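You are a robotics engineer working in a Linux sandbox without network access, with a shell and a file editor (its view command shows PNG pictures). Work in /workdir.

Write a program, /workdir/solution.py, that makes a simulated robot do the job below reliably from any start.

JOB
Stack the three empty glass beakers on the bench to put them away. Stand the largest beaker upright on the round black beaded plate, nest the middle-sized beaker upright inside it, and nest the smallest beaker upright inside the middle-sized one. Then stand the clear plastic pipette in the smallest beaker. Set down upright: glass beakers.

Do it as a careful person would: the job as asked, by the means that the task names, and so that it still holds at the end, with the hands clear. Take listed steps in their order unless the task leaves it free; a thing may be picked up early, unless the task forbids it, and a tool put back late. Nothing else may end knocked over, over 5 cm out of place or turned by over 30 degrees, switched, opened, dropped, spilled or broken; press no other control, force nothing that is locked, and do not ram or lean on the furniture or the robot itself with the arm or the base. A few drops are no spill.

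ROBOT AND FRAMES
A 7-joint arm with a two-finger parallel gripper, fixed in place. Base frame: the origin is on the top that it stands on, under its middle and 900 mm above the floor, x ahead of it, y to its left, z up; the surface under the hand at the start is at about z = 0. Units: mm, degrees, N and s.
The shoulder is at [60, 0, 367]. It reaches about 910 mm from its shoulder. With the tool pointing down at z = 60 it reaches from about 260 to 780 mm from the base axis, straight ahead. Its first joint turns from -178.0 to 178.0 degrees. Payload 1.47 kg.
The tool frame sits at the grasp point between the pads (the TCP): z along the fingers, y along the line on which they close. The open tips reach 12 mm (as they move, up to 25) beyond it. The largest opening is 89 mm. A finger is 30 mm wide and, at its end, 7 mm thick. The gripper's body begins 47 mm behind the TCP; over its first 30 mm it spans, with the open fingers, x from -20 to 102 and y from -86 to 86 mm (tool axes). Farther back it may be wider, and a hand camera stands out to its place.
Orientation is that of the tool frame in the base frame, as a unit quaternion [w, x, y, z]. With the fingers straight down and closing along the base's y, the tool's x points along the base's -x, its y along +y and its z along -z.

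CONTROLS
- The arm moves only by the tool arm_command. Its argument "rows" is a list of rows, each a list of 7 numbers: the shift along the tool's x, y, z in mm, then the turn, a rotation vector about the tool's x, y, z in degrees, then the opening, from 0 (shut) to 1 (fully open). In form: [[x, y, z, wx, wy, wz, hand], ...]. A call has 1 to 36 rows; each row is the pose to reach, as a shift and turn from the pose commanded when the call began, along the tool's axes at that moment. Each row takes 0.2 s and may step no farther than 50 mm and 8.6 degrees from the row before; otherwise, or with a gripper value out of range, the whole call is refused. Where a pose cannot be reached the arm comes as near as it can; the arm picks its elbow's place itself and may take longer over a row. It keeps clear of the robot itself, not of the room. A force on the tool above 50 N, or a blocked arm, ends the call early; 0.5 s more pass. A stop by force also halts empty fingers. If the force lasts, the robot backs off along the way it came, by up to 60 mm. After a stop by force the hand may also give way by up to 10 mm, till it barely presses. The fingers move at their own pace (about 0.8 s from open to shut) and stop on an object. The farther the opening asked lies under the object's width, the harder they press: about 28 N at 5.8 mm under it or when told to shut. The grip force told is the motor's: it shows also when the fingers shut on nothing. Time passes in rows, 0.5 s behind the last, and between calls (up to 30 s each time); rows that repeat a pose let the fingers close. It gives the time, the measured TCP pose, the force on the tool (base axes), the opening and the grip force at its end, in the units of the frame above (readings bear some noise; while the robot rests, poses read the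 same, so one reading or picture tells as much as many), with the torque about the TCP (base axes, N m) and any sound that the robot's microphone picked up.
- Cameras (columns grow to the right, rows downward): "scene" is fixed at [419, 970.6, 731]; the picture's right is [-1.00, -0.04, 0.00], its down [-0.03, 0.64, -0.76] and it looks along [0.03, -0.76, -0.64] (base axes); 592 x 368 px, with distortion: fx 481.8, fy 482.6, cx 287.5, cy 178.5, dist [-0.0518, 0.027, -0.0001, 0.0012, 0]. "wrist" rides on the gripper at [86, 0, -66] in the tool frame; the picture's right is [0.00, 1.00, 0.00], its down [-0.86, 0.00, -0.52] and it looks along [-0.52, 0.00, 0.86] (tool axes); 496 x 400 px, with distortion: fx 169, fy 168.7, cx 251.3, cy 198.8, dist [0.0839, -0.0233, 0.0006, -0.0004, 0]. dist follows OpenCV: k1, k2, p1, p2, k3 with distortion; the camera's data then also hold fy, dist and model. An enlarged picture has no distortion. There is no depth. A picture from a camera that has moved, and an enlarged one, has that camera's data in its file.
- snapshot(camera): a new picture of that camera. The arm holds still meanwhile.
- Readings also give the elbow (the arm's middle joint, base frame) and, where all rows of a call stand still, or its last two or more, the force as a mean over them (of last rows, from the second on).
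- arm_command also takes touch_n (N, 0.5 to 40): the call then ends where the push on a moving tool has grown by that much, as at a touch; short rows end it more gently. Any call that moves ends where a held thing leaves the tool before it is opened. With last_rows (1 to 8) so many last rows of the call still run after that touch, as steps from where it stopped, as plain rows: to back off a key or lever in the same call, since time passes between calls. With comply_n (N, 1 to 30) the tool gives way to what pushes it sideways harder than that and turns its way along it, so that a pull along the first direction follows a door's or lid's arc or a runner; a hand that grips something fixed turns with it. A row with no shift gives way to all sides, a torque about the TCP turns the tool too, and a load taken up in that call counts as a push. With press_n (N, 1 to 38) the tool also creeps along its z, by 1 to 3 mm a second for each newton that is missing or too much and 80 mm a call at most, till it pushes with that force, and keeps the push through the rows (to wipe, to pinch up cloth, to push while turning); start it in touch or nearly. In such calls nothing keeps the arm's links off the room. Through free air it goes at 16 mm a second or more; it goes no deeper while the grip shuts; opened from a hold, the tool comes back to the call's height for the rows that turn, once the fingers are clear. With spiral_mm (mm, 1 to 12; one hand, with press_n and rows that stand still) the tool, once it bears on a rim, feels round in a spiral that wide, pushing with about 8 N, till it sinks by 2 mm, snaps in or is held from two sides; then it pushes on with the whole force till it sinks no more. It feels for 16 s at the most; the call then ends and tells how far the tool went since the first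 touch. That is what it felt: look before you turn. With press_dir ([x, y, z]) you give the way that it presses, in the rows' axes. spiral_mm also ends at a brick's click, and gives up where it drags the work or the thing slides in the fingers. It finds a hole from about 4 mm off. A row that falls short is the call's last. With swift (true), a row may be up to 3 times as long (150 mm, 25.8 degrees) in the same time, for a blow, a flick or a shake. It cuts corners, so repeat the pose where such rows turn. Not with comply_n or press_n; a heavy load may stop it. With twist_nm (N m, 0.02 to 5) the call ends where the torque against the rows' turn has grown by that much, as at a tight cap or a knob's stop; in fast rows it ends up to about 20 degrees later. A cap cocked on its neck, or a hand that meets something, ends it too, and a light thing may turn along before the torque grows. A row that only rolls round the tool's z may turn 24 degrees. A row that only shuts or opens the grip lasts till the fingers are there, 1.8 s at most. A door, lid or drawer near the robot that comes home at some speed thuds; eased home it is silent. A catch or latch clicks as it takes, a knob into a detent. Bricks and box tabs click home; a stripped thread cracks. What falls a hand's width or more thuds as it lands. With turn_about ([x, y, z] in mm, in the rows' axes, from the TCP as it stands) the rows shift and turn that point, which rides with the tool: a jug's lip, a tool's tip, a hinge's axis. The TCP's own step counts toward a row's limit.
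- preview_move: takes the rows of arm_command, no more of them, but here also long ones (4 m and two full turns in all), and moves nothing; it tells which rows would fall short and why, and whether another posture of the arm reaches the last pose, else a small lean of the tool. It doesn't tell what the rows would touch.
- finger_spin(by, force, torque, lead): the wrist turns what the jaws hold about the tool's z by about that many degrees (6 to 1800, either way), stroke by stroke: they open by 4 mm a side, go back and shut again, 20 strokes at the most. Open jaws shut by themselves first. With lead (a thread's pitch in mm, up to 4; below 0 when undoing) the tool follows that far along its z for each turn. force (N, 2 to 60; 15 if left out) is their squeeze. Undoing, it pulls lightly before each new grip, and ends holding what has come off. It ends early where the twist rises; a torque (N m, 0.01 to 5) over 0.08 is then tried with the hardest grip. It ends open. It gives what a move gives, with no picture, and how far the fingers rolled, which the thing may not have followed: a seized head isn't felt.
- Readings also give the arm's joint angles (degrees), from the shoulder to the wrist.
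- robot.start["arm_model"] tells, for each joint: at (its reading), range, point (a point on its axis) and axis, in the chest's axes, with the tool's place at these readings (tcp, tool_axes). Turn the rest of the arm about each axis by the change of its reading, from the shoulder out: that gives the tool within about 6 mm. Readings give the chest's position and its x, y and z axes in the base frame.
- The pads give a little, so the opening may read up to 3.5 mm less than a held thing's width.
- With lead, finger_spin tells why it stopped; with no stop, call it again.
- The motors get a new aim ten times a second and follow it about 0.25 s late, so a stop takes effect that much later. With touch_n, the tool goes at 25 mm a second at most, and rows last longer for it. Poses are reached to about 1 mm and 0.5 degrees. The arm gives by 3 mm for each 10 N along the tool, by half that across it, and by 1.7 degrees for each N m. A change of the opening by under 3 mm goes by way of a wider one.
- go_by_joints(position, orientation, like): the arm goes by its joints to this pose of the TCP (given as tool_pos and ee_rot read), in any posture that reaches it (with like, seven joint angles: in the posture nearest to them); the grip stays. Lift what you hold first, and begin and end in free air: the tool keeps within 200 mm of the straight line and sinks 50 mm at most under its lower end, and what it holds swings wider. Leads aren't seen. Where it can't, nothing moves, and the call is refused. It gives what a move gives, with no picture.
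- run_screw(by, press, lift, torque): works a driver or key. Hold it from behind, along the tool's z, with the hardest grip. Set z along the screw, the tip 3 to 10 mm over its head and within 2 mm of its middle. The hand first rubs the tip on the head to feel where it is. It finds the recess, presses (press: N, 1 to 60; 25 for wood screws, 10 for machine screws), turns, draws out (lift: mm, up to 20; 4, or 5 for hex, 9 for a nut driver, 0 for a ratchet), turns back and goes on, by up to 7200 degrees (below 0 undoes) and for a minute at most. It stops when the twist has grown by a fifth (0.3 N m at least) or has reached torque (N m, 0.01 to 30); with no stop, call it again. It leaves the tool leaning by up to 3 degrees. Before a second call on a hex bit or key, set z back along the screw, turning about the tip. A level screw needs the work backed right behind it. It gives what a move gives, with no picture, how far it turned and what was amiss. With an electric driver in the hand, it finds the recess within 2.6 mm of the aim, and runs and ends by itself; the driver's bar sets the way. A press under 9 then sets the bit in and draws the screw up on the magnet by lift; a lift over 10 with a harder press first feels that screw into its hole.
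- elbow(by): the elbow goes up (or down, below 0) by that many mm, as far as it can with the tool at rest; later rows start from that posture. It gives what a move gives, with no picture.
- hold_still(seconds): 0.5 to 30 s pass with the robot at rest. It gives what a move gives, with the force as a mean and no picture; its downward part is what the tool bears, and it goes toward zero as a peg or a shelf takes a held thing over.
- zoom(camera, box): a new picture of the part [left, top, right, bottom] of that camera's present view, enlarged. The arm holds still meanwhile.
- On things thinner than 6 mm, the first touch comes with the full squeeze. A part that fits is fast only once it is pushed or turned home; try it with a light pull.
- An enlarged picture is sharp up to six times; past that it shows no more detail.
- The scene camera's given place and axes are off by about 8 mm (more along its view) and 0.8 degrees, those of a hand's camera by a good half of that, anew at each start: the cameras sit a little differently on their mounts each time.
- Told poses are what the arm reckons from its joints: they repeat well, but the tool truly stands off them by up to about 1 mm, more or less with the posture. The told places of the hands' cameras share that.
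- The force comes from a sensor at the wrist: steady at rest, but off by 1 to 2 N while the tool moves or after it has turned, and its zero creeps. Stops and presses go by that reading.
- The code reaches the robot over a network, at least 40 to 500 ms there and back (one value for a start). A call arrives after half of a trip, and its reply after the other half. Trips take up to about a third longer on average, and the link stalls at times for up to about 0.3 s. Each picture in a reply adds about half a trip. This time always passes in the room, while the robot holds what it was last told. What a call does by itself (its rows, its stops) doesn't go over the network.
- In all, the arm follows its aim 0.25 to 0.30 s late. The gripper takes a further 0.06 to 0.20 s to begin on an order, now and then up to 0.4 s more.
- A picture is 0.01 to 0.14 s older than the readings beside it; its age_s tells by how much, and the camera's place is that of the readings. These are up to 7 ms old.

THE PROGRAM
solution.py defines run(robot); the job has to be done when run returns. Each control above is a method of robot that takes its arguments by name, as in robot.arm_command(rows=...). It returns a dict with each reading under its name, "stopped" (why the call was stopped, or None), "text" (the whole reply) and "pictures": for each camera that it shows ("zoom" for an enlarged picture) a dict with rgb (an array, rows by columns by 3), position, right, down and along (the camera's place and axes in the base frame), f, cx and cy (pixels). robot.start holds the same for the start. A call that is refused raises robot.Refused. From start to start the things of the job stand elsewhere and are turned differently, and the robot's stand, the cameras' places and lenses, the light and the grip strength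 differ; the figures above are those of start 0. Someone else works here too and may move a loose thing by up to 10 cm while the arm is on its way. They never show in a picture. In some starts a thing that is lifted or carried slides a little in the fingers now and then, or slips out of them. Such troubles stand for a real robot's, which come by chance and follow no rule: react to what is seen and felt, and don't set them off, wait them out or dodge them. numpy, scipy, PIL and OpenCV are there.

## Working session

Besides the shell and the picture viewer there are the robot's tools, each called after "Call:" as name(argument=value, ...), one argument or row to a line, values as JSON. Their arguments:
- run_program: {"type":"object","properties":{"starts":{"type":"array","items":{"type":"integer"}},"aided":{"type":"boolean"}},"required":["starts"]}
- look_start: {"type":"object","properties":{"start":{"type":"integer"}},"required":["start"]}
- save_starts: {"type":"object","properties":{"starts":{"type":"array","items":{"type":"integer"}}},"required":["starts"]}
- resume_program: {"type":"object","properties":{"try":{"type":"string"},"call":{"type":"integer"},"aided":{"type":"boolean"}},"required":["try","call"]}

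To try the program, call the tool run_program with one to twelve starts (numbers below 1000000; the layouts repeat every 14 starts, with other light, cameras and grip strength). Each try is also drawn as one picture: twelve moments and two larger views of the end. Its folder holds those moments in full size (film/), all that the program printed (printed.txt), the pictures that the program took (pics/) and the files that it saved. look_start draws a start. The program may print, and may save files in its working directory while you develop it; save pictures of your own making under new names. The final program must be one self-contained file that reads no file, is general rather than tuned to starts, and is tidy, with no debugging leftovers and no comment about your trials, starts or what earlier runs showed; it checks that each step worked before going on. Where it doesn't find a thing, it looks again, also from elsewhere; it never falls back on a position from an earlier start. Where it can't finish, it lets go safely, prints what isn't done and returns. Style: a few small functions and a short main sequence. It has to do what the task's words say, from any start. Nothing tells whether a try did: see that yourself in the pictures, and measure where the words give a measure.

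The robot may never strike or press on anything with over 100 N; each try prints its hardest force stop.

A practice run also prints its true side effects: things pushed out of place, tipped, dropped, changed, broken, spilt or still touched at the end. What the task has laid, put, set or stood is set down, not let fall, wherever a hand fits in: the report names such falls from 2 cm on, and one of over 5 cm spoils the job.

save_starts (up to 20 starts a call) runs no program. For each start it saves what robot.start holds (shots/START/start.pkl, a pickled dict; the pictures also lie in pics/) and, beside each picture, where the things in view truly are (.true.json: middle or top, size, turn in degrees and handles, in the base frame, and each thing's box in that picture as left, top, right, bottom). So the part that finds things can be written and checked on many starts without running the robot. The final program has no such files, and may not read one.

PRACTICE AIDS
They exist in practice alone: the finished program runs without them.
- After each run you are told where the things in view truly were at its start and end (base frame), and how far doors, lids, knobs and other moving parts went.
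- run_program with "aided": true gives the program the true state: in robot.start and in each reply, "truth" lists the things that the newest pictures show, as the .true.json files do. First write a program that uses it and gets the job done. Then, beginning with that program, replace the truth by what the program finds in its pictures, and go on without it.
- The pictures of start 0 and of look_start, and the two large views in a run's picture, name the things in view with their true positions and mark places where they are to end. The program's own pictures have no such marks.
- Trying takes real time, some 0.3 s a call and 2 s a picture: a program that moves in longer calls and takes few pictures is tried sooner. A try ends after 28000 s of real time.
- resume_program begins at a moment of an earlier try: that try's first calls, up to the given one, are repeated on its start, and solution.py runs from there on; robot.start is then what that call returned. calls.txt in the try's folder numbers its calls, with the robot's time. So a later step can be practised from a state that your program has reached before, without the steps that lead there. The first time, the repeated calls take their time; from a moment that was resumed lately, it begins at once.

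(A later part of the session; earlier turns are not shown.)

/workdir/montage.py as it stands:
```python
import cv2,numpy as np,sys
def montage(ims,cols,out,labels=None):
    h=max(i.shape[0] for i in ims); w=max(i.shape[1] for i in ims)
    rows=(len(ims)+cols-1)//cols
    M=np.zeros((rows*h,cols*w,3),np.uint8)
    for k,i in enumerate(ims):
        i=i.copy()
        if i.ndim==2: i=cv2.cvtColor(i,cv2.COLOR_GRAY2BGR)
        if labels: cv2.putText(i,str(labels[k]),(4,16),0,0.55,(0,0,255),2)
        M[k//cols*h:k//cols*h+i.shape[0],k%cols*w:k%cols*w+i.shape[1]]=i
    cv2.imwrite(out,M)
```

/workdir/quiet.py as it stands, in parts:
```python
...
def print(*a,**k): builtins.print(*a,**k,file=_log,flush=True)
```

Call:
run_program(
  starts=[23,15,16,24],
  aided=true,
)

```text
start 23: the program ran to its end; ended at 77 s after 106 calls; force stops 0; side effects: none; picture: runs/008_start23/film.png
truly, at the start (base frame, mm): large glass beaker middle [513.0, -631.0, 48.0], turned 178.0 degrees; beaded black coaster middle [231.0, -242.0, 11.0], turned -96.0 degrees; glass beaker middle [156.0, -728.0, 37.0], turned -153.0 degrees; small glass beaker middle [298.0, -504.0, 30.0], turned 179.0 degrees; short plastic pipette middle [17.0, -242.0, 5.0], turned 42.0 degrees
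truly, at the end (base frame, mm): large glass beaker middle [513.0, -631.0, 48.0], turned 178.0 degrees; beaded black coaster middle [231.0, -242.0, 11.0], turned -96.0 degrees; glass beaker middle [156.0, -728.0, 37.0], turned -153.0 degrees; small glass beaker middle [298.0, -504.0, 30.0], turned 179.0 degrees; short plastic pipette middle [17.0, -242.0, 5.0], turned 42.0 degrees; stirrer speed dial middle [-58.0, -330.0, 57.0], turned to 0.0 degrees (shut 0.0, open 270.0); magnetic stir bar middle [112.0, -381.0, 4.0], turned -115.0 degrees; magnetic stirrer middle [-78.0, -403.0, 25.0], turned 135.0 degrees; scale tare button middle [93.0, -523.0, 19.0], slid to -0.0 (shut 0.0, open 2.0); unlabelled perfume bottle middle [-184.0, -255.0, 36.0], turned 130.0 degrees; perfume bottle cap middle [-177.0, -134.0, 73.0], turned 140.0 degrees; unlabelled perfume bottle middle [-177.0, -134.0, 36.0], turned 140.0 degrees; dropper bottle middle [-254.0, -339.0, 64.0], turned 135.0 degrees; short glass funnel middle [-262.0, -191.0, 35.0], turned -135.0 degrees; scale middle [71.0, -622.0, 9.0], turned 135.0 degrees; dropper bottle middle [-315.0, -279.0, 64.0], turned 142.0 degrees
truly, parts that move: stirrer speed dial turns from 0 (shut) to 270 (open) degrees: 0 at the start, 0 to 0 on the way, 0 at the end; scale tare button slides from 0 (shut) to 2 (open) mm: -0 at the start, -0 to -0 on the way, -0 at the end; alcohol pump slides from 0 (shut) to 13 (open) mm: -0 at the start, -0 to -0 on the way, -0 at the end

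start 15: the program ran to its end; ended at 92 s after 106 calls; force stops 0; side effects: none; picture: runs/008_start15/film.png
truly, at the start (base frame, mm): large glass beaker middle [600.0, 528.0, 48.0], turned -66.0 degrees; beaded black coaster middle [400.0, 361.0, 11.0], turned 87.0 degrees; glass beaker middle [773.0, 352.0, 37.0], turned 90.0 degrees; small glass beaker middle [498.0, 450.0, 30.0], turned 145.0 degrees; short plastic pipette middle [348.0, 123.0, 5.0], turned 132.0 degrees; dropper cap middle [446.0, -148.0, 85.0], turned -135.0 degrees; stirrer speed dial middle [436.0, 48.0, 57.0], turned to 0.0 degrees (shut 0.0, open 270.0); dropper cap middle [385.0, -208.0, 85.0], turned -128.0 degrees; magnetic stirrer middle [509.0, 28.0, 25.0], turned -135.0 degrees; dropper bottle middle [446.0, -148.0, 64.0], turned -135.0 degrees; unlabelled perfume bottle middle [361.0, -78.0, 36.0], turned -140.0 degrees; perfume bottle cap middle [240.0, -71.0, 73.0], turned -130.0 degrees; dropper bottle middle [385.0, -208.0, 64.0], turned -128.0 degrees; dropper cap middle [325.0, -269.0, 85.0], turned -121.0 degrees; magnetic stirrer plug middle [805.0, -97.0, 110.0], turned -135.0 degrees; scale tare button middle [629.0, 199.0, 19.0], slid to -0.0 (shut 0.0, open 2.0)
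truly, at the end (base frame, mm): large glass beaker middle [600.0, 528.0, 48.0], turned -66.0 degrees; beaded black coaster middle [400.0, 361.0, 11.0], turned 87.0 degrees; glass beaker middle [773.0, 352.0, 37.0], turned 90.0 degrees; small glass beaker middle [498.0, 450.0, 30.0], turned 145.0 degrees; short plastic pipette middle [348.0, 123.0, 5.0], turned 132.0 degrees; stirrer speed dial middle [436.0, 48.0, 57.0], turned to 0.0 degrees (shut 0.0, open 270.0); magnetic stir bar middle [487.0, 218.0, 4.0], turned -25.0 degrees; magnetic stirrer middle [509.0, 28.0, 25.0], turned -135.0 degrees; scale tare button middle [629.0, 199.0, 19.0], slid to -0.0 (shut 0.0, open 2.0); unlabelled perfume bottle middle [361.0, -78.0, 36.0], turned -140.0 degrees; perfume bottle cap middle [240.0, -71.0, 73.0], turned -130.0 degrees; unlabelled perfume bottle middle [240.0, -71.0, 36.0], turned -130.0 degrees; dropper bottle middle [446.0, -148.0, 64.0], turned -135.0 degrees; dropper cap middle [446.0, -148.0, 85.0], turned -135.0 degrees; short glass funnel middle [297.0, -155.0, 35.0], turned -45.0 degrees; scale middle [728.0, 177.0, 9.0], turned -135.0 degrees
truly, parts that move: stirrer speed dial turns from 0 (shut) to 270 (open) degrees: 0 at the start, 0 to 0 on the way, 0 at the end; scale tare button slides from 0 (shut) to 2 (open) mm: -0 at the start, -0 to -0 on the way, -0 at the end; atomiser button slides from 0 (shut) to 5 (open) mm: -0 at the start, -0 to -0 on the way, -0 at the end; alcohol pump slides from 0 (shut) to 13 (open) mm: -0 at the start, -0 to -0 on the way, -0 at the end

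start 16: the program ran to its end; ended at 79 s after 106 calls; force stops 0; side effects: none; picture: runs/008_start16/film.png
truly, at the start (base frame, mm): large glass beaker middle [879.0, 72.0, 48.0], turned 33.0 degrees; beaded black coaster middle [410.0, 55.0, 11.0], turned 26.0 degrees; glass beaker middle [826.0, -194.0, 37.0], turned 80.0 degrees; small glass beaker middle [754.0, -70.0, 30.0], turned -19.0 degrees; short plastic pipette middle [233.0, -110.0, 5.0], turned 87.0 degrees
truly, at the end (base frame, mm): large glass beaker middle [879.0, 72.0, 48.0], turned 33.0 degrees; beaded black coaster middle [410.0, 55.0, 11.0], turned 26.0 degrees; glass beaker middle [826.0, -194.0, 37.0], turned 80.0 degrees; small glass beaker middle [754.0, -70.0, 30.0], turned -19.0 degrees; short plastic pipette middle [233.0, -110.0, 5.0], turned 87.0 degrees; stirrer speed dial middle [242.0, -224.0, 57.0], turned to 0.0 degrees (shut 0.0, open 270.0); magnetic stir bar middle [398.0, -141.0, 4.0], turned -70.0 degrees; magnetic stirrer middle [280.0, -290.0, 25.0], turned 180.0 degrees; scale tare button middle [485.0, -254.0, 19.0], slid to -0.0 (shut 0.0, open 2.0); unlabelled perfume bottle middle [100.0, -260.0, 36.0], turned 175.0 degrees; perfume bottle cap middle [20.0, -170.0, 73.0], turned -175.0 degrees; unlabelled perfume bottle middle [20.0, -170.0, 36.0], turned -175.0 degrees; dropper bottle middle [110.0, -370.0, 64.0], turned -180.0 degrees; dropper cap middle [110.0, -370.0, 85.0], turned 180.0 degrees; short glass funnel middle [0.0, -270.0, 35.0], turned -90.0 degrees; scale middle [540.0, -340.0, 9.0], turned -180.0 degrees
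truly, parts that move: stirrer speed dial turns from 0 (shut) to 270 (open) degrees: 0 at the start, 0 to 0 on the way, 0 at the end; scale tare button slides from 0 (shut) to 2 (open) mm: -0 at the start, -0 to -0 on the way, -0 at the end; alcohol pump slides from 0 (shut) to 13 (open) mm: -0 at the start, -0 to -0 on the way, -0 at the end

start 24: the program ran to its end; ended at 83 s after 106 calls; force stops 0; side effects: something was spilt; picture: runs/008_start24/film.png
truly, at the start (base frame, mm): large glass beaker middle [798.0, -263.0, 48.0], turned 16.0 degrees; beaded black coaster middle [357.0, 50.0, 11.0], turned 178.0 degrees; glass beaker middle [504.0, -213.0, 37.0], turned 173.0 degrees; small glass beaker middle [499.0, 92.0, 30.0], turned 88.0 degrees; short plastic pipette middle [183.0, -160.0, 5.0], turned 87.0 degrees; stirrer speed dial middle [192.0, -274.0, 57.0], turned to 0.0 degrees (shut 0.0, open 270.0); scale tare button middle [435.0, -304.0, 19.0], slid to -0.0 (shut 0.0, open 2.0); magnetic stirrer middle [230.0, -340.0, 25.0], turned 180.0 degrees; magnetic stir bar middle [348.0, -191.0, 4.0], turned -70.0 degrees; scale middle [490.0, -390.0, 9.0], turned -180.0 degrees; alcohol pump middle [730.0, -388.0, 199.0], slid to -0.0 (shut 0.0, open 13.0); dropper cap middle [60.0, -420.0, 85.0], turned 180.0 degrees
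truly, at the end (base frame, mm): large glass beaker middle [798.0, -263.0, 48.0], turned 16.0 degrees; beaded black coaster middle [357.0, 50.0, 11.0], turned 178.0 degrees; glass beaker middle [504.0, -213.0, 37.0], turned 173.0 degrees; small glass beaker middle [451.0, 59.0, 30.0], turned 91.0 degrees; short plastic pipette middle [183.0, -160.0, 5.0], turned 87.0 degrees; stirrer speed dial middle [192.0, -274.0, 57.0], turned to 0.0 degrees (shut 0.0, open 270.0); magnetic stir bar middle [348.0, -191.0, 4.0], turned -70.0 degrees; magnetic stirrer middle [230.0, -340.0, 25.0], turned 180.0 degrees; unlabelled perfume bottle middle [50.0, -310.0, 36.0], turned 175.0 degrees; perfume bottle cap middle [-30.0, -220.0, 73.0], turned -175.0 degrees; unlabelled perfume bottle middle [-30.0, -220.0, 36.0], turned -175.0 degrees; dropper bottle middle [60.0, -420.0, 64.0], turned -180.0 degrees; dropper cap middle [60.0, -420.0, 85.0], turned 180.0 degrees; short glass funnel middle [-50.0, -320.0, 35.0], turned -90.0 degrees; scale middle [490.0, -390.0, 9.0], turned -180.0 degrees; dropper bottle middle [-25.0, -420.0, 64.0], turned -173.0 degrees
truly, parts that move: stirrer speed dial turns from 0 (shut) to 270 (open) degrees: 0 at the start, 0 to 0 on the way, 0 at the end; scale tare button slides from 0 (shut) to 2 (open) mm: -0 at the start, -0 to -0 on the way, -0 at the end; alcohol pump slides from 0 (shut) to 13 (open) mm: -0 at the start, -0 to -0 on the way, -0 at the end
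```

```bash
cd /workdir; cat runs/008_start23/log.txt | cut -c1-200; cat runs/008_start16/log.txt | tail -6; python3 -c "
from montage import *
import pickle
D=pickle.load(open('runs/008_start23/data.pkl','rb'))['D']
D=[d for d in D if not d['tag'].startswith('s')]
montage([cv2.resize(cv2.imdecode(d['rgb'],1)[...,::-1],(372,300),interpolation=cv2.INTER_AREA) for d in D],5,'v/a.png',[d['tag'] for d in D])"
```

```text
jump [   4. -325.  380.] [-100.  -38.    0.  144.   -0.   64.    0.] 0.0 [-97.2, -38.0, -2.1, 144.1, -1.6, 63.6, 1.5] 4.0
jump [ 149. -492.  350.] [-80. -11.  -0. 134.   0.  32.  -0.] 0.0 [-83.8, -10.4, 3.9, 133.6, 1.3, 32.0, -0.9] 7.0
jump [ 444. -320.  350.] [-40. -11.  -0. 134.   0.  32.  -0.] 0.0 [-39.9, -10.8, 0.0, 134.1, -0.1, 31.5, -0.1] 11.1
jump [ 346. -164.  380.] [-30. -38.   0. 144.  -0.  64.   0.] 0.0 [-29.1, -37.9, -0.6, 144.0, -0.3, 64.0, 0.2] 14.9
jump [ 252. -407.  230.] [-65.   4.   0. 130.   0.  47. 100.] 0.0 [-58.7, 3.9, -6.1, 129.6, 0.6, 46.4, 99.6] 19.4
jump [ 464. -563.  235.] [-54.  32.   0. 109.   0.  -0.  -0.] 0.0 [-53.6, 31.6, -0.6, 108.7, 2.2, -0.3, -2.0] 33.5
jump [ 145. -645.  213.] [-82.  28.   0. 119.  -0.  -8.   0.] 0.0 [-82.5, 28.1, 0.2, 119.2, 0.8, -7.2, -0.7] 44.0
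jump [ 298. -504.  230.] [-65.  22.   0. 104.   0.  54.  -0.] 0.0 [-66.2, 22.3, 1.6, 104.3, -0.8, 53.3, 0.5] 56.1
jump [ 231. -242.  260.] [-55. -44.   0. 169.  -0.  39.   0.] 0.0 [-54.1, -43.4, -0.6, 169.0, -0.9, 39.6, 0.6] 67.9
jump [  57. -286.  211.] [-79.  -4.   0. 142. -16.  69. 158.] 0.0 [-79.4, -3.8, 0.1, 141.8, -16.1, 69.0, 158.1] 73.1
jump [510.  -8. 230.] [ -1.   4.  -0. 130.  -0.  47. 100.] 0.0 [2.7, 4.0, -3.8, 129.3, 0.4, 46.8, 99.7] 21.6
jump [796.  65. 235.] [ 5. 39. -0. 96. -0.  5.  0.] 0.0 [5.1, 38.9, 0.0, 96.0, 0.3, 5.2, -0.3] 36.1
jump [ 745. -173.  213.] [-14.  36.  -0. 105.  -0.  -1.   0.] 0.0 [-13.2, 36.2, -0.4, 105.0, 4.6, -1.1, -3.9] 47.0
jump [671. -62. 200.] [ -6.  25.  -0. 128.   0. -13.  -0.] 0.0 [-5.9, 25.2, 0.0, 127.7, -0.8, -13.0, 0.7] 57.9
jump [410.  55. 260.] [  9. -28.   0. 160.  -0.  33.   0.] 0.0 [8.5, -27.6, 0.5, 159.8, 0.2, 32.7, -0.3] 68.9
jump [ 292. -113.  211.] [-19.  -6.   0. 144.  -8.  71. 169.] 0.0 [-21.1, -5.8, 2.0, 143.7, -8.3, 71.5, 168.4] 74.4
```

View /workdir/v/a.png

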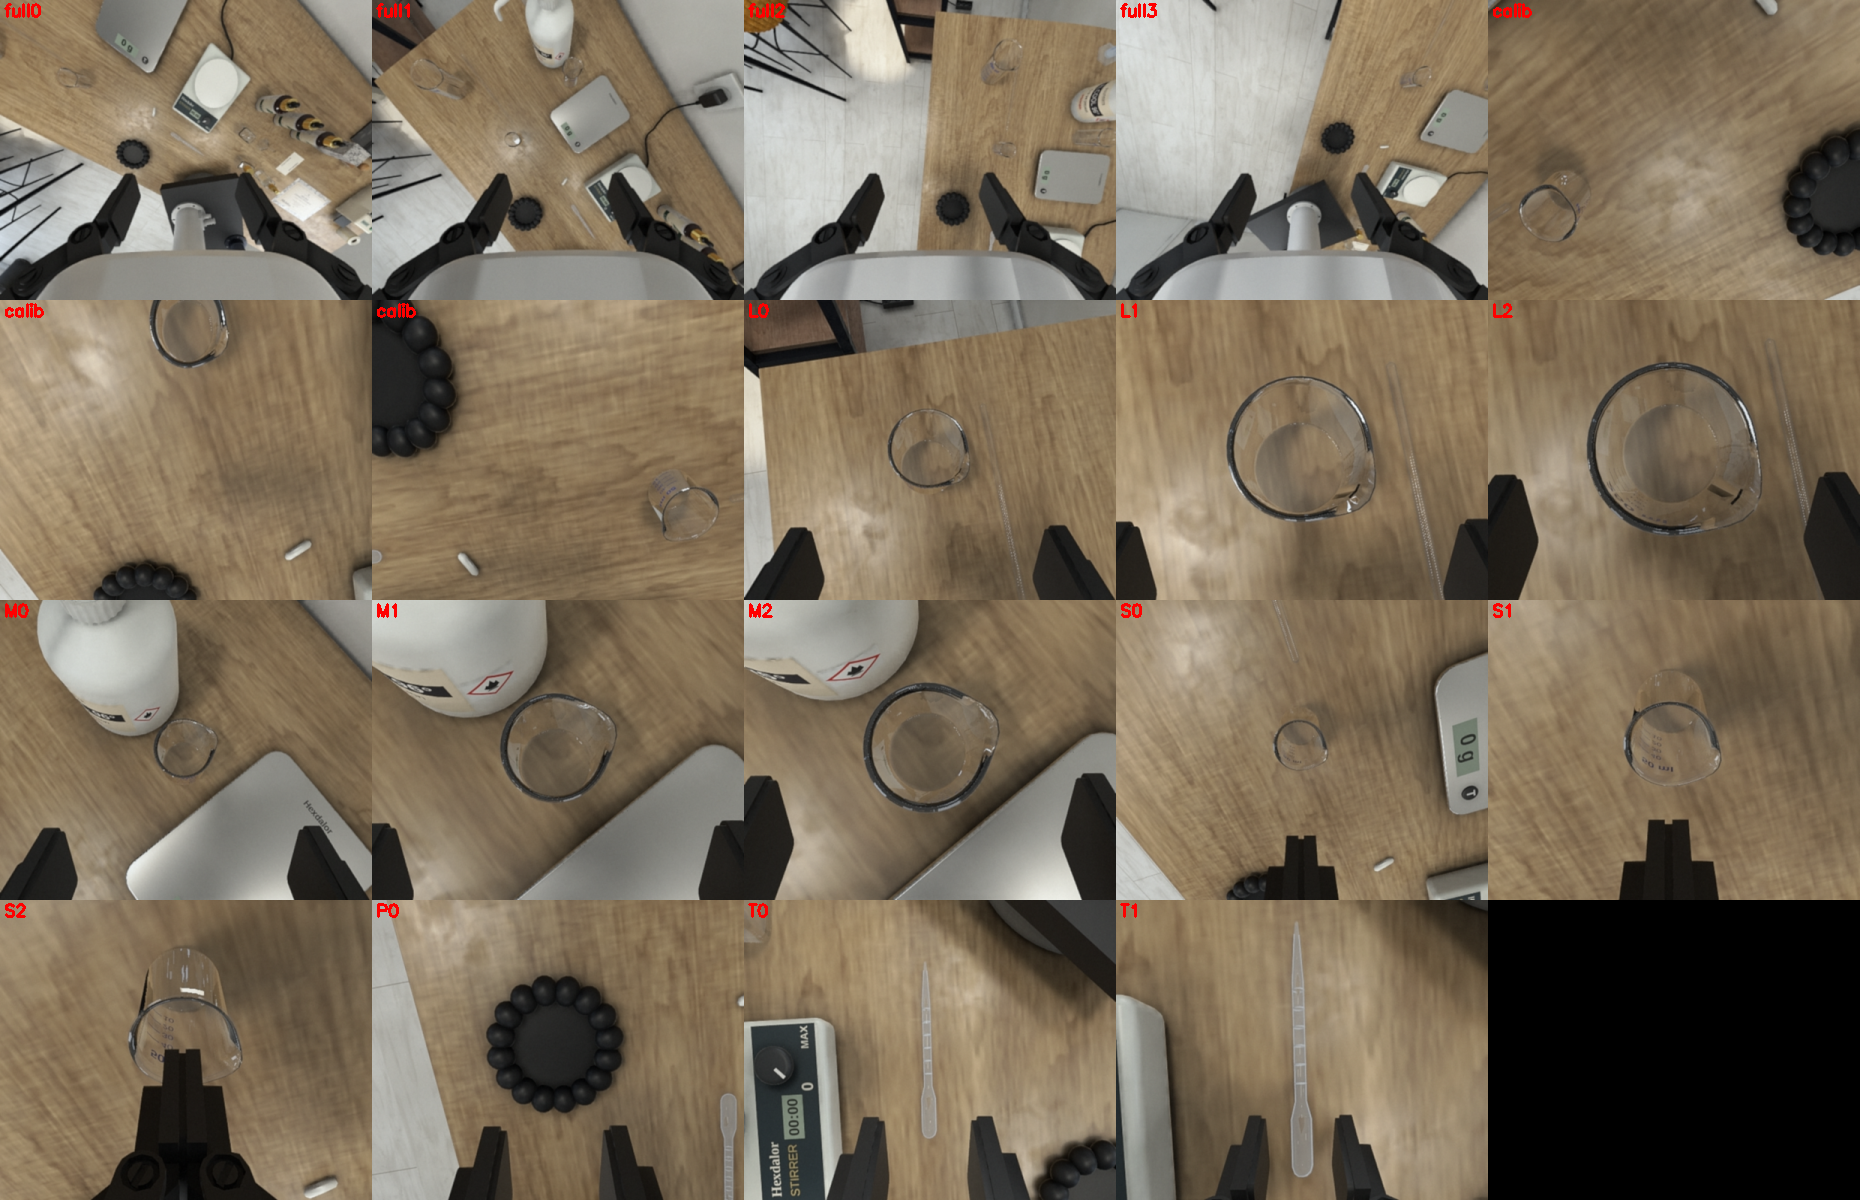

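```bash
cd /workdir
cat runs/008_start24/log.txt | cut -c1-200 | sed -n 5,8p; ls runs/008_start24/film; python3 -c "
from montage import *
import pickle,glob
D=pickle.load(open('runs/008_start24/data.pkl','rb'))['D']
D=[d for d in D if d['tag'] in('L0','L1','L2')]+[D[0]]
g=sorted(glob.glob('runs/008_start24/film/*'))[4:8]
montage([cv2.resize(cv2.imdecode(d['rgb'],1)[...,::-1],(496,380)) for d in D]+[cv2.resize(cv2.imread(x),(496,330)) for x in g],4,'v/a.png',[d['tag'] for d in D]+[x.split('/')[-1] for x in g])"
```

```text
jump [510.  -3. 230.] [ -0.   4.  -0. 130.  -0.  47. 100.] 0.0 [3.9, 4.1, -4.5, 129.2, 0.6, 46.8, 99.5] 22.9
jump [ 719. -235.  235.] [-20.  33.   0. 107.   0.   0.  -0.] 0.0 [-19.9, 32.7, 0.2, 107.0, -0.1, 0.3, 0.2] 37.6
jump [ 504. -213.  243.] [-26.  10.   0. 119.   0.  51.   0.] 0.0 [-22.8, 9.7, -3.0, 119.7, 0.9, 50.2, -0.7] 49.5
jump [499.  92. 230.] [ 12.   4.  -0. 130.  -0.  47.   0.] 0.0 [9.9, 3.7, 1.8, 129.8, 0.0, 46.6, -0.2] 61.1
00_0s.png
01_6s.png
02_19s.png
03_24s.png
04_29s.png
05_35s.png
06_46s.png
07_52s.png
08_58s.png
09_64s.png
10_79s.png
11_83s.png
```

View /workdir/v/a.png

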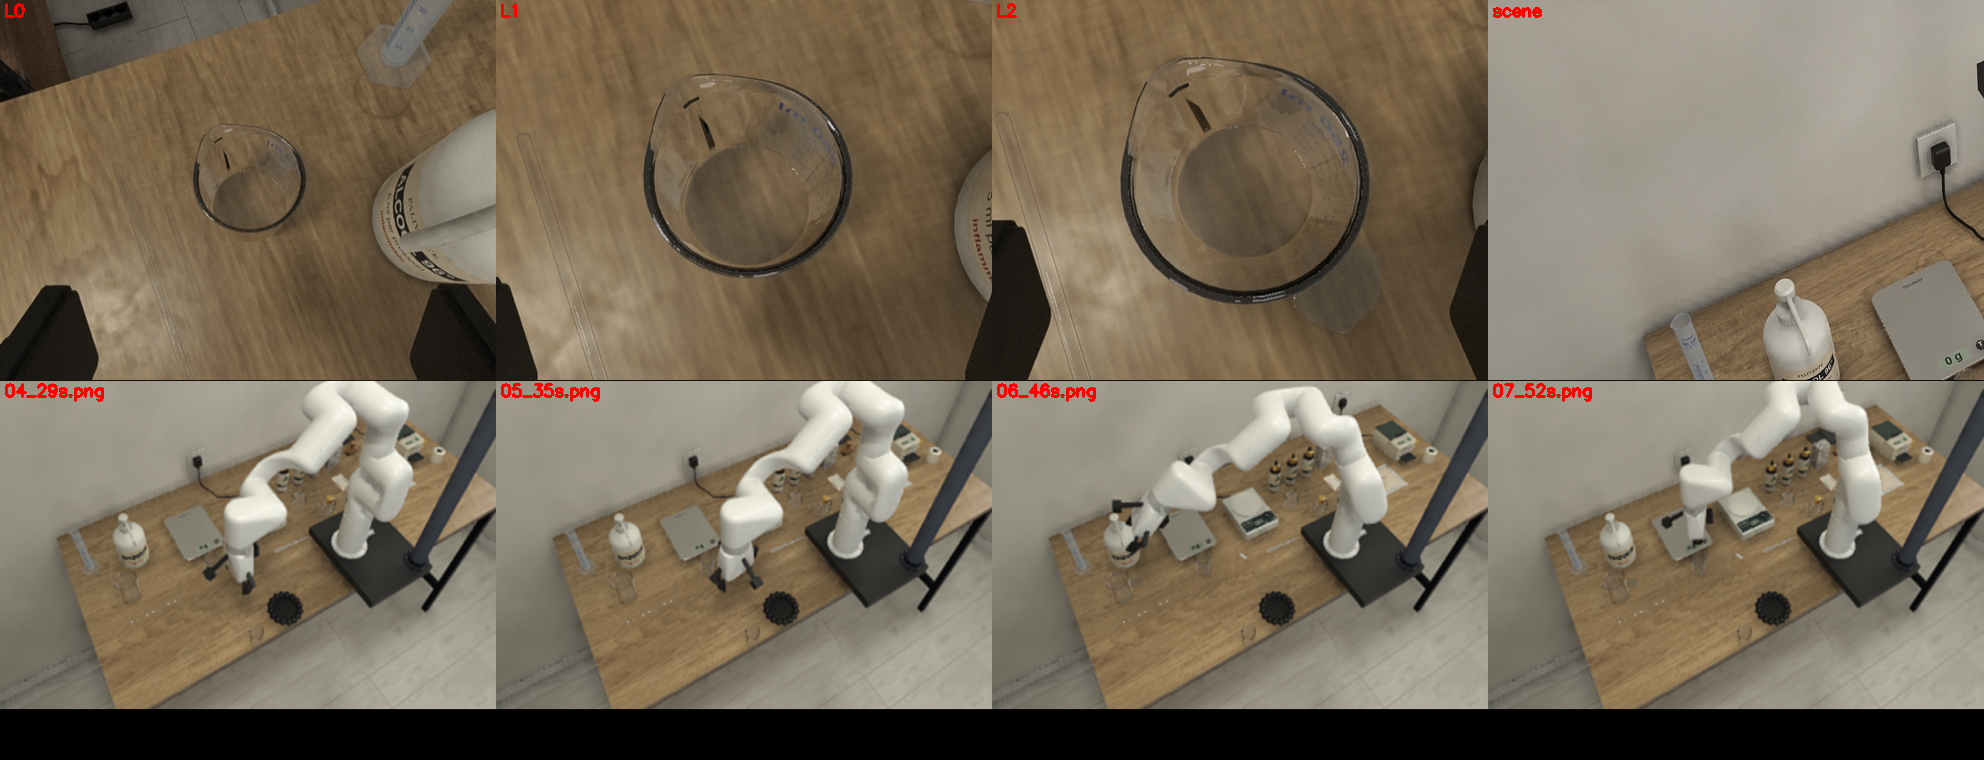

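```bash
cd /workdir
cat > vis.py <<'E'
import numpy as np, cv2, pickle, glob, time
from scipy.optimize import least_squares
from scipy.spatial.transform import Rotation as Rot
from montage import montage
NAMES={'L':'large glass beaker','M':'glass beaker','S':'small glass beaker','P':'beaded black coaster','T':'short plastic pipette'}
class View:
    def __init__(s,pic,fix=np.zeros(6)):
        s.rgb=pic['rgb']; s.tag=pic.get('tag'); s.pic=pic
        s.K=np.array([[pic['f'],0,pic['cx']],[0,pic['f'],pic['cy']],[0,0,1]])
        s.told=np.array(pic['position']),Rot.from_matrix(np.c_[pic['right'],pic['down'],pic['along']]).as_matrix()
        s.correct(fix)
    def correct(s,fix):
        p,A=s.told; s.eye=p+A@fix[:3]; s.axes=A@Rot.from_rotvec(fix[3:],degrees=True).as_matrix(); return s
    def pixels(s,P):
        u=(np.asarray(P)-s.eye)@s.axes@s.K.T
        return u[...,:2]/np.maximum(u[...,2:],1e-3)
    def ground(s,u,z=0):
        d=np.c_[u,np.ones(len(u))]@np.linalg.inv(s.K).T@s.axes.T
        return (s.eye+d*((z-s.eye[2])/np.minimum(d[:,2:],-1e-3)))[:,:2]
    def flat(s,img,corner,shape,cell,z):
        H=s.K@s.axes.T@np.c_[[cell,0,0],[0,cell,0],np.r_[corner,z]-s.eye]
        fl=cv2.WARP_INVERSE_MAP|cv2.INTER_LINEAR
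        return cv2.warpPerspective(img,H,shape,flags=fl,borderMode=cv2.BORDER_REPLICATE),cv2.warpPerspective(np.ones(img.shape[:2],np.uint8),H,shape,flags=cv2.WARP_INVERSE_MAP)
def load(d):
    X=pickle.load(open(d+'/data.pkl','rb'))
    for p in X['D']: p['rgb']=cv2.imdecode(p['rgb'],1)
    return X
def features(v,cell=0.8):
    h,w=v.rgb.shape[:2]; G=v.ground(np.array([[0,0],[w,0],[0,h],[w,h]]))
    lo=np.maximum(G.min(0),v.eye[:2]-450); hi=np.minimum(G.max(0),v.eye[:2]+450)
    if (hi-lo<50).any(): return np.zeros((0,2)),np.zeros((0,2)),None
    g,m=v.flat(cv2.cvtColor(v.rgb,cv2.COLOR_RGB2GRAY),lo,tuple(((hi-lo)/cell).astype(int)),cell,0)
    g=g.astype(np.float32); g=np.clip(128+600*(g/(cv2.GaussianBlur(g,(0,0),12)+1)-1),0,255).astype(np.uint8)
    sift=cv2.SIFT_create(1500); k=sift.detect(g,cv2.erode(m,np.ones((15,15))))
    for x in k: x.angle=0
    k,d=sift.compute(g,k)
    P=lo+cell*np.array([x.pt for x in k]).reshape(-1,2)
    return P,v.pixels(np.c_[P,np.zeros(len(P))]),d
def calibrate(views,verbose=False):
    F=[features(v) for v in views]; pairs=[]
    for i in range(len(views)):
        for j in range(i):
            if F[i][2] is None or F[j][2] is None or np.allclose(views[i].eye,views[j].eye,atol=5): continue
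            near=(np.linalg.norm(F[i][0][:,None]-F[j][0],axis=2)<30).astype(np.uint8)
            m=[(a[0].queryIdx,a[0].trainIdx) for a in cv2.BFMatcher().knnMatch(F[i][2],F[j][2],2,near) if len(a)==2 and a[0].distance<0.65*a[1].distance]
            if len(m)>10: m=np.array(m); pairs.append((i,j,F[i][1][m[:,0]],F[j][1][m[:,1]]))
    def res(x):
        for v in views: v.correct(x)
        return np.concatenate([(views[i].ground(a)-views[j].ground(b)).ravel() for i,j,a,b in pairs]+[x*[.05,.05,.05,.5,.5,.5]])
    x=np.zeros(6)
    for sc in (5,1,0.5): x=least_squares(res,x,loss='cauchy',f_scale=sc).x
    r=res(x)[:-6].reshape(-1,2); n=np.linalg.norm(r,axis=1)
    if verbose: print('pairs',len(pairs),'matches',len(n),'inl',(n<1.5).sum(),'med',np.median(n).round(2),x.round(2))
    return x
if __name__=='__main__':
    for d in sorted(glob.glob('runs/008*')):
        X=load(d); print(d)
        for sel in (('survey',),('calib',),('survey','calib')):
            t=time.time(); calibrate([View(p) for p in X['D'] if p['tag'].startswith(sel)],True); 
        print(time.time()-t)
E
python3 vis.py
```

```text
runs/008_start15
pairs 54 matches 4448 inl 3415 med 0.66 [ 1.83  2.76  0.36  0.22 -0.02 -0.11]
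pairs 3 matches 731 inl 527 med 0.91 [  3.83 -28.28 113.39   0.29  -1.33   1.83]
pairs 92 matches 8639 inl 6389 med 0.71 [ 2.2   2.33  0.13  0.17 -0.04 -0.09]
21.619214296340942
runs/008_start16
pairs 57 matches 7540 inl 6982 med 0.37 [ 2.05 -1.99  6.85  0.37  0.13  0.43]
pairs 3 matches 1086 inl 1086 med 0.31 [ 2.8000e-01 -7.9120e+01  2.9808e+02 -6.1000e+00  1.5090e+01  4.0000e-02]
pairs 95 matches 14125 inl 13055 med 0.49 [ 0.8  -1.71  7.02  0.41  0.19  0.36]
16.541765928268433
runs/008_start23
pairs 58 matches 7546 inl 6825 med 0.4 [-0.17  2.17 -5.57  0.16  0.36  0.3 ]
pairs 3 matches 1099 inl 1099 med 0.23 [ 2.3000e-01 -7.9150e+01  2.9842e+02 -9.3300e+00 -1.0500e+01 -8.0000e-02]
pairs 97 matches 14277 inl 13138 med 0.45 [ 0.51  2.01 -5.61  0.13  0.34  0.35]
20.987684965133667
runs/008_start24
pairs 47 matches 5428 inl 4734 med 0.53 [-2.52  4.76  8.46 -0.38  0.09  0.14]
pairs 3 matches 927 inl 873 med 0.45 [-5.1  -8.77 51.77 -0.48  1.6  -2.17]
pairs 83 matches 10633 inl 9473 med 0.58 [-1.31  3.98  7.58 -0.44  0.03  0.22]
18.82407784461975
```

```bash
cd /workdir; cat >> vis.py <<'E'
RIM={'L':(35,94),'M':(26,72),'S':(22,59)}
def ring_kernels(r,cell,width):
    n=int((r+3*width)/cell)+1; y,x=np.mgrid[-n:n+1,-n:n+1]*cell
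    k=np.exp(-.5*((np.hypot(x,y)-r)/width)**2); k/=k.sum(); t=2*np.arctan2(y,x)
    return [a.astype(np.float32) for a in (k,k*np.cos(t),k*np.sin(t))]
def ring_map(v,corner,shape,cell,r,z,width=1.0,sig=1.0,eps=2.,mode='g'):
    g=np.log(cv2.cvtColor(v.rgb,cv2.COLOR_RGB2GRAY).astype(np.float32)+20)
    g,m=v.flat(g,corner,shape,cell,z); m=cv2.erode(m,np.ones((7,7))).astype(np.float32)
    g=cv2.GaussianBlur(g,(0,0),sig)
    if mode=='g':
        gx,gy=cv2.Sobel(g,-1,1,0),cv2.Sobel(g,-1,0,1); e=gx*gx+gy*gy; a,b=gx*gx-gy*gy,2*gx*gy
    else:
        xx,yy,xy=cv2.Sobel(g,-1,2,0),cv2.Sobel(g,-1,0,2),cv2.Sobel(g,-1,1,1)
        e=xx*xx+yy*yy+2*xy*xy; a,b=(xx+yy)*(xx-yy),2*(xx+yy)*xy
    n=m/(e+eps*eps*np.median(e[m>0])+1e-9) if m.any() else m
    k,kc,ks=ring_kernels(r,cell,width); F=lambda i,k:cv2.filter2D(i,-1,k,borderType=cv2.BORDER_CONSTANT)
    return F(a*n,kc)+F(b*n,ks),F(m,k)
E
sed -i "s/^if __name__=='__main__':/if 0:/" vis.py
cat > t1.py <<'E'
from vis import *
import os
def data(d):
    X=load(d)
    if os.path.exists(d+'/fix.npy'): x=np.load(d+'/fix.npy')
    else: x=calibrate([View(p) for p in X['D'] if p['tag'].startswith(('survey','calib'))]); np.save(d+'/fix.npy',x)
    return X,[View(p,x if p['cam']=='wrist' else np.zeros(6)) for p in X['D']]
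if __name__=='__main__':
  ims=[]
  for d in sorted(glob.glob('runs/008*')):
    X,V=data(d); print(d)
    for v in V:
        if v.tag[0] in 'LMS':
            k=v.tag[0]; c=np.array(X['T'][NAMES[k]]['centre'][:2]); r,z=RIM[k]; cell=0.3; n=400; lo=c-n/2*cell; out=[]
            for mode in 'gh':
                best=None
                for dr in np.arange(-2,2.1,.5):
                    s,cov=ring_map(v,lo,(n,n),cell,r+dr,z,0.7,1.5,2,mode); i=np.unravel_index(s.argmax(),s.shape)
                    if best is None or s.max()>best[0]: best=(round(float(s.max()),2),float(r+dr),(lo+cell*np.array(i[::-1])-c).round(1))
                out.append(best)
            print(' ',v.tag,*out[0],'|',*out[1])
            if v.tag[1]=='1':
                im=v.flat(v.rgb,lo,(n,n),cell,z)[0][...,::-1].copy(); cv2.circle(im,(n//2,n//2),int(r/cell),(0,255,0),1); ims.append(im[40:-40,40:-40])
  montage(ims,6,'v/a.png')
E
python3 t1.py
```

```text
runs/008_start15
  L0 0.7 35.0 [1.8 2.1] | 0.68 35.0 [1.8 0.9]
  L1 0.73 36.0 [1.2 0.3] | 0.71 35.0 [2.4 0.6]
  L2 0.71 33.0 [ 0.9 -0.3] | 0.67 35.0 [2.4 0.9]
  M0 0.57 27.0 [1.5 0.9] | 0.52 26.5 [0.9 2.4]
  M1 0.62 24.0 [0.6 0.3] | 0.61 26.5 [0.6 3. ]
  M2 0.67 24.0 [0.6 0.3] | 0.63 24.0 [0.9 0. ]
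  S0 0.55 20.0 [0.6 0.6] | 0.51 22.5 [-1.8  0.6]
  S1 0.48 22.0 [ 0.  -1.5] | 0.51 22.0 [-0.9 -0.9]
  S2 0.4 23.0 [-0.9 -0.6] | 0.37 22.5 [-0.3 -0.9]
runs/008_start16
  L0 0.64 35.5 [ 0.3 -0.6] | 0.58 34.5 [ 1.5 -2.1]
  L1 0.68 35.5 [ 0.3 -0.6] | 0.65 34.0 [1.5 0.9]
  L2 0.64 35.5 [ 0.  -0.6] | 0.65 36.0 [ 0.  -0.3]
  M0 0.63 27.0 [ 0.  -0.3] | 0.63 25.5 [1.2 0.9]
  M1 0.68 24.0 [0.  0.3] | 0.66 24.0 [0. 0.]
  M2 0.66 25.5 [0.3 2.4] | 0.68 24.0 [-0.3  0. ]
  S0 0.64 21.5 [1.2 0.3] | 0.57 22.0 [ 2.1 -1.8]
  S1 0.67 23.0 [ 0.6 -0.6] | 0.63 20.0 [-0.3 -0.6]
  S2 0.68 22.0 [ 2.4 -0.9] | 0.67 20.0 [ 0.  -0.6]
runs/008_start23
  L0 0.66 35.0 [ 1.5 -0.9] | 0.66 35.0 [ 2.1 -0.3]
  L1 0.71 34.5 [ 1.5 -0.6] | 0.7 34.0 [-0.3 -2.4]
  L2 0.67 33.0 [-0.6 -0.9] | 0.67 33.0 [-0.6 -0.9]
  M0 0.63 25.5 [-1.5 -0.9] | 0.6 25.0 [-0.6 -1.2]
  M1 0.68 25.5 [-1.8 -1.2] | 0.65 25.5 [-2.1 -1.5]
  M2 0.68 25.5 [-1.8 -1.8] | 0.66 24.0 [ 0.  -0.3]
  S0 0.61 21.5 [0.9 0.6] | 0.6 22.5 [-1.2 -0.3]
  S1 0.54 22.0 [0.6 1.2] | 0.55 22.5 [-1.5  0. ]
  S2 0.39 23.5 [-1.2  1.5] | 0.43 23.5 [-1.5  0.9]
runs/008_start24
  L0 0.67 36.0 [0.9 0. ] | 0.59 35.0 [ 0.3 -1.8]
  L1 0.69 36.0 [ 0.9 -0.3] | 0.67 35.0 [2.7 0.3]
  L2 0.68 35.0 [1.5 1.2] | 0.68 35.0 [2.1 0.9]
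  M0 0.62 27.0 [-0.6 -0.3] | 0.57 27.5 [-0.6 -0.3]
  M1 0.61 27.0 [-1.2  0. ] | 0.61 27.0 [-1.5  0. ]
  M2 0.54 27.0 [-1.2 -0.3] | 0.51 27.0 [-1.2 -0.3]
  S0 0.41 21.0 [45.9 33.9] | 0.41 21.0 [45.6 33.6]
  S1 0.32 21.5 [45.6 33.6] | 0.38 21.5 [45.6 33.3]
  S2 0.26 24.0 [-1.5 -0.6] | 0.29 21.5 [-2.1 -3.3]
```

View /workdir/v/a.png

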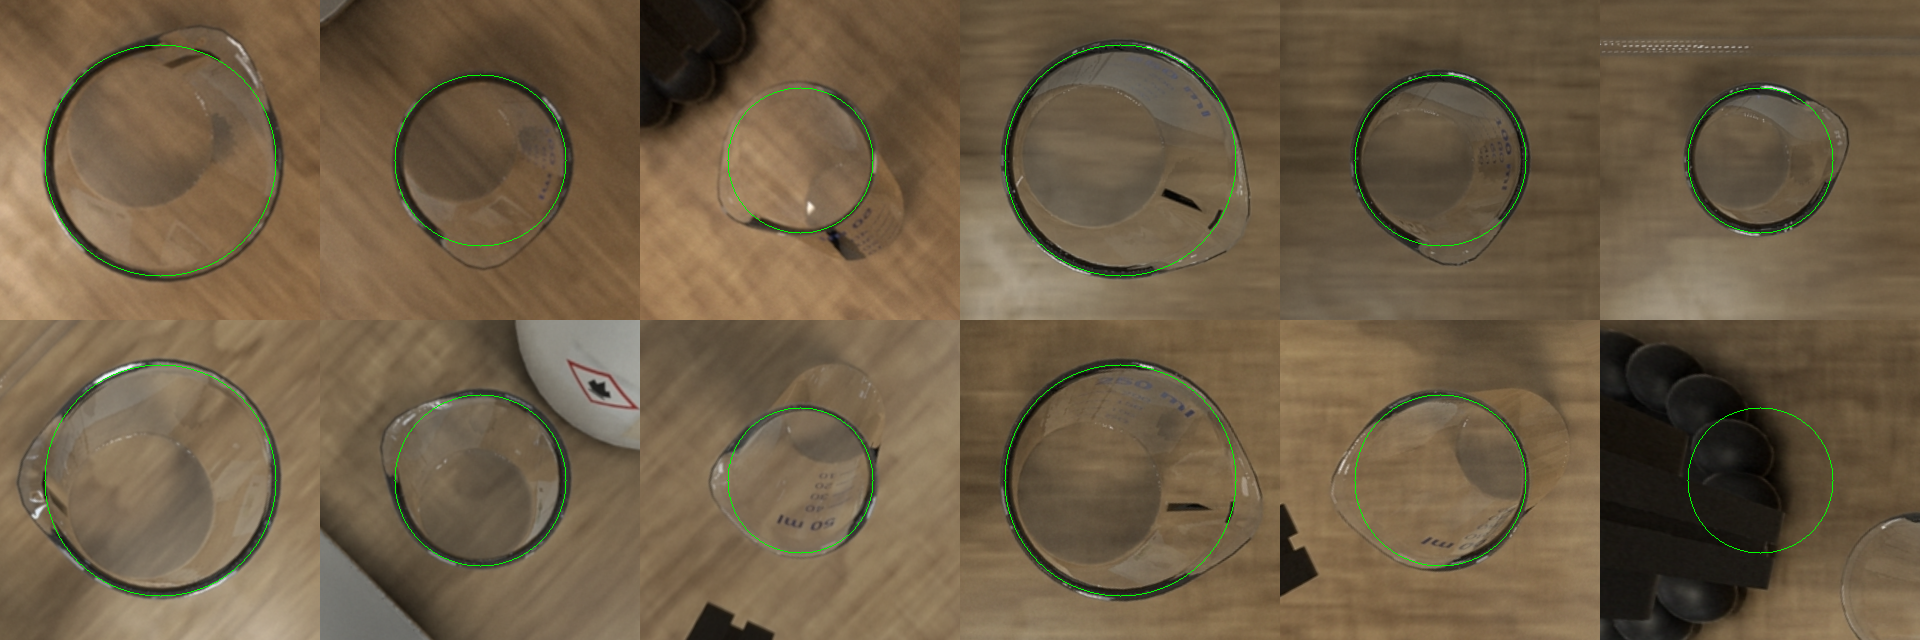

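```bash
cd /workdir; cat > t2.py <<'E'
from t1 import *
ims={k:[] for k in 'LMS'}
for d in sorted(glob.glob('runs/008*')):
    X,V=data(d)
    for v in V:
        if v.tag[0] in 'LMS' and v.tag[1] in '12':
            k=v.tag[0]; t=X['T'][NAMES[k]]; c=np.array(t['centre'][:2]); r,z=RIM[k]
            if '24' in d and k=='S' or (k=='S' and v.tag[1]=='2'): continue
            th=np.radians(np.arange(-180,180,0.6)+t['yaw']); rr=np.arange(r-6,r+12,0.2)
            P=np.stack([c[0]+rr[:,None]*np.cos(th),c[1]+rr[:,None]*np.sin(th),np.full((len(rr),len(th)),z)],-1)
            u=v.pixels(P).astype(np.float32); im=cv2.remap(v.rgb,u[...,0],u[...,1],cv2.INTER_LINEAR)[...,::-1].copy()
            a=np.arange(-180,180,0.6); R=r+1
            f=R*(1+0.2*np.exp(-.5*(a/24)**2))
            for i in range(0,600,6): im[int((f[i]-r+6)/.2+.5),i]=(0,255,0)
            ims[k].append(im)
cols=[np.vstack(ims[k][:8]) for k in 'LMS']
montage(cols,3,'v/a.png')
E
python3 t2.py
```

```text
(no output)
```

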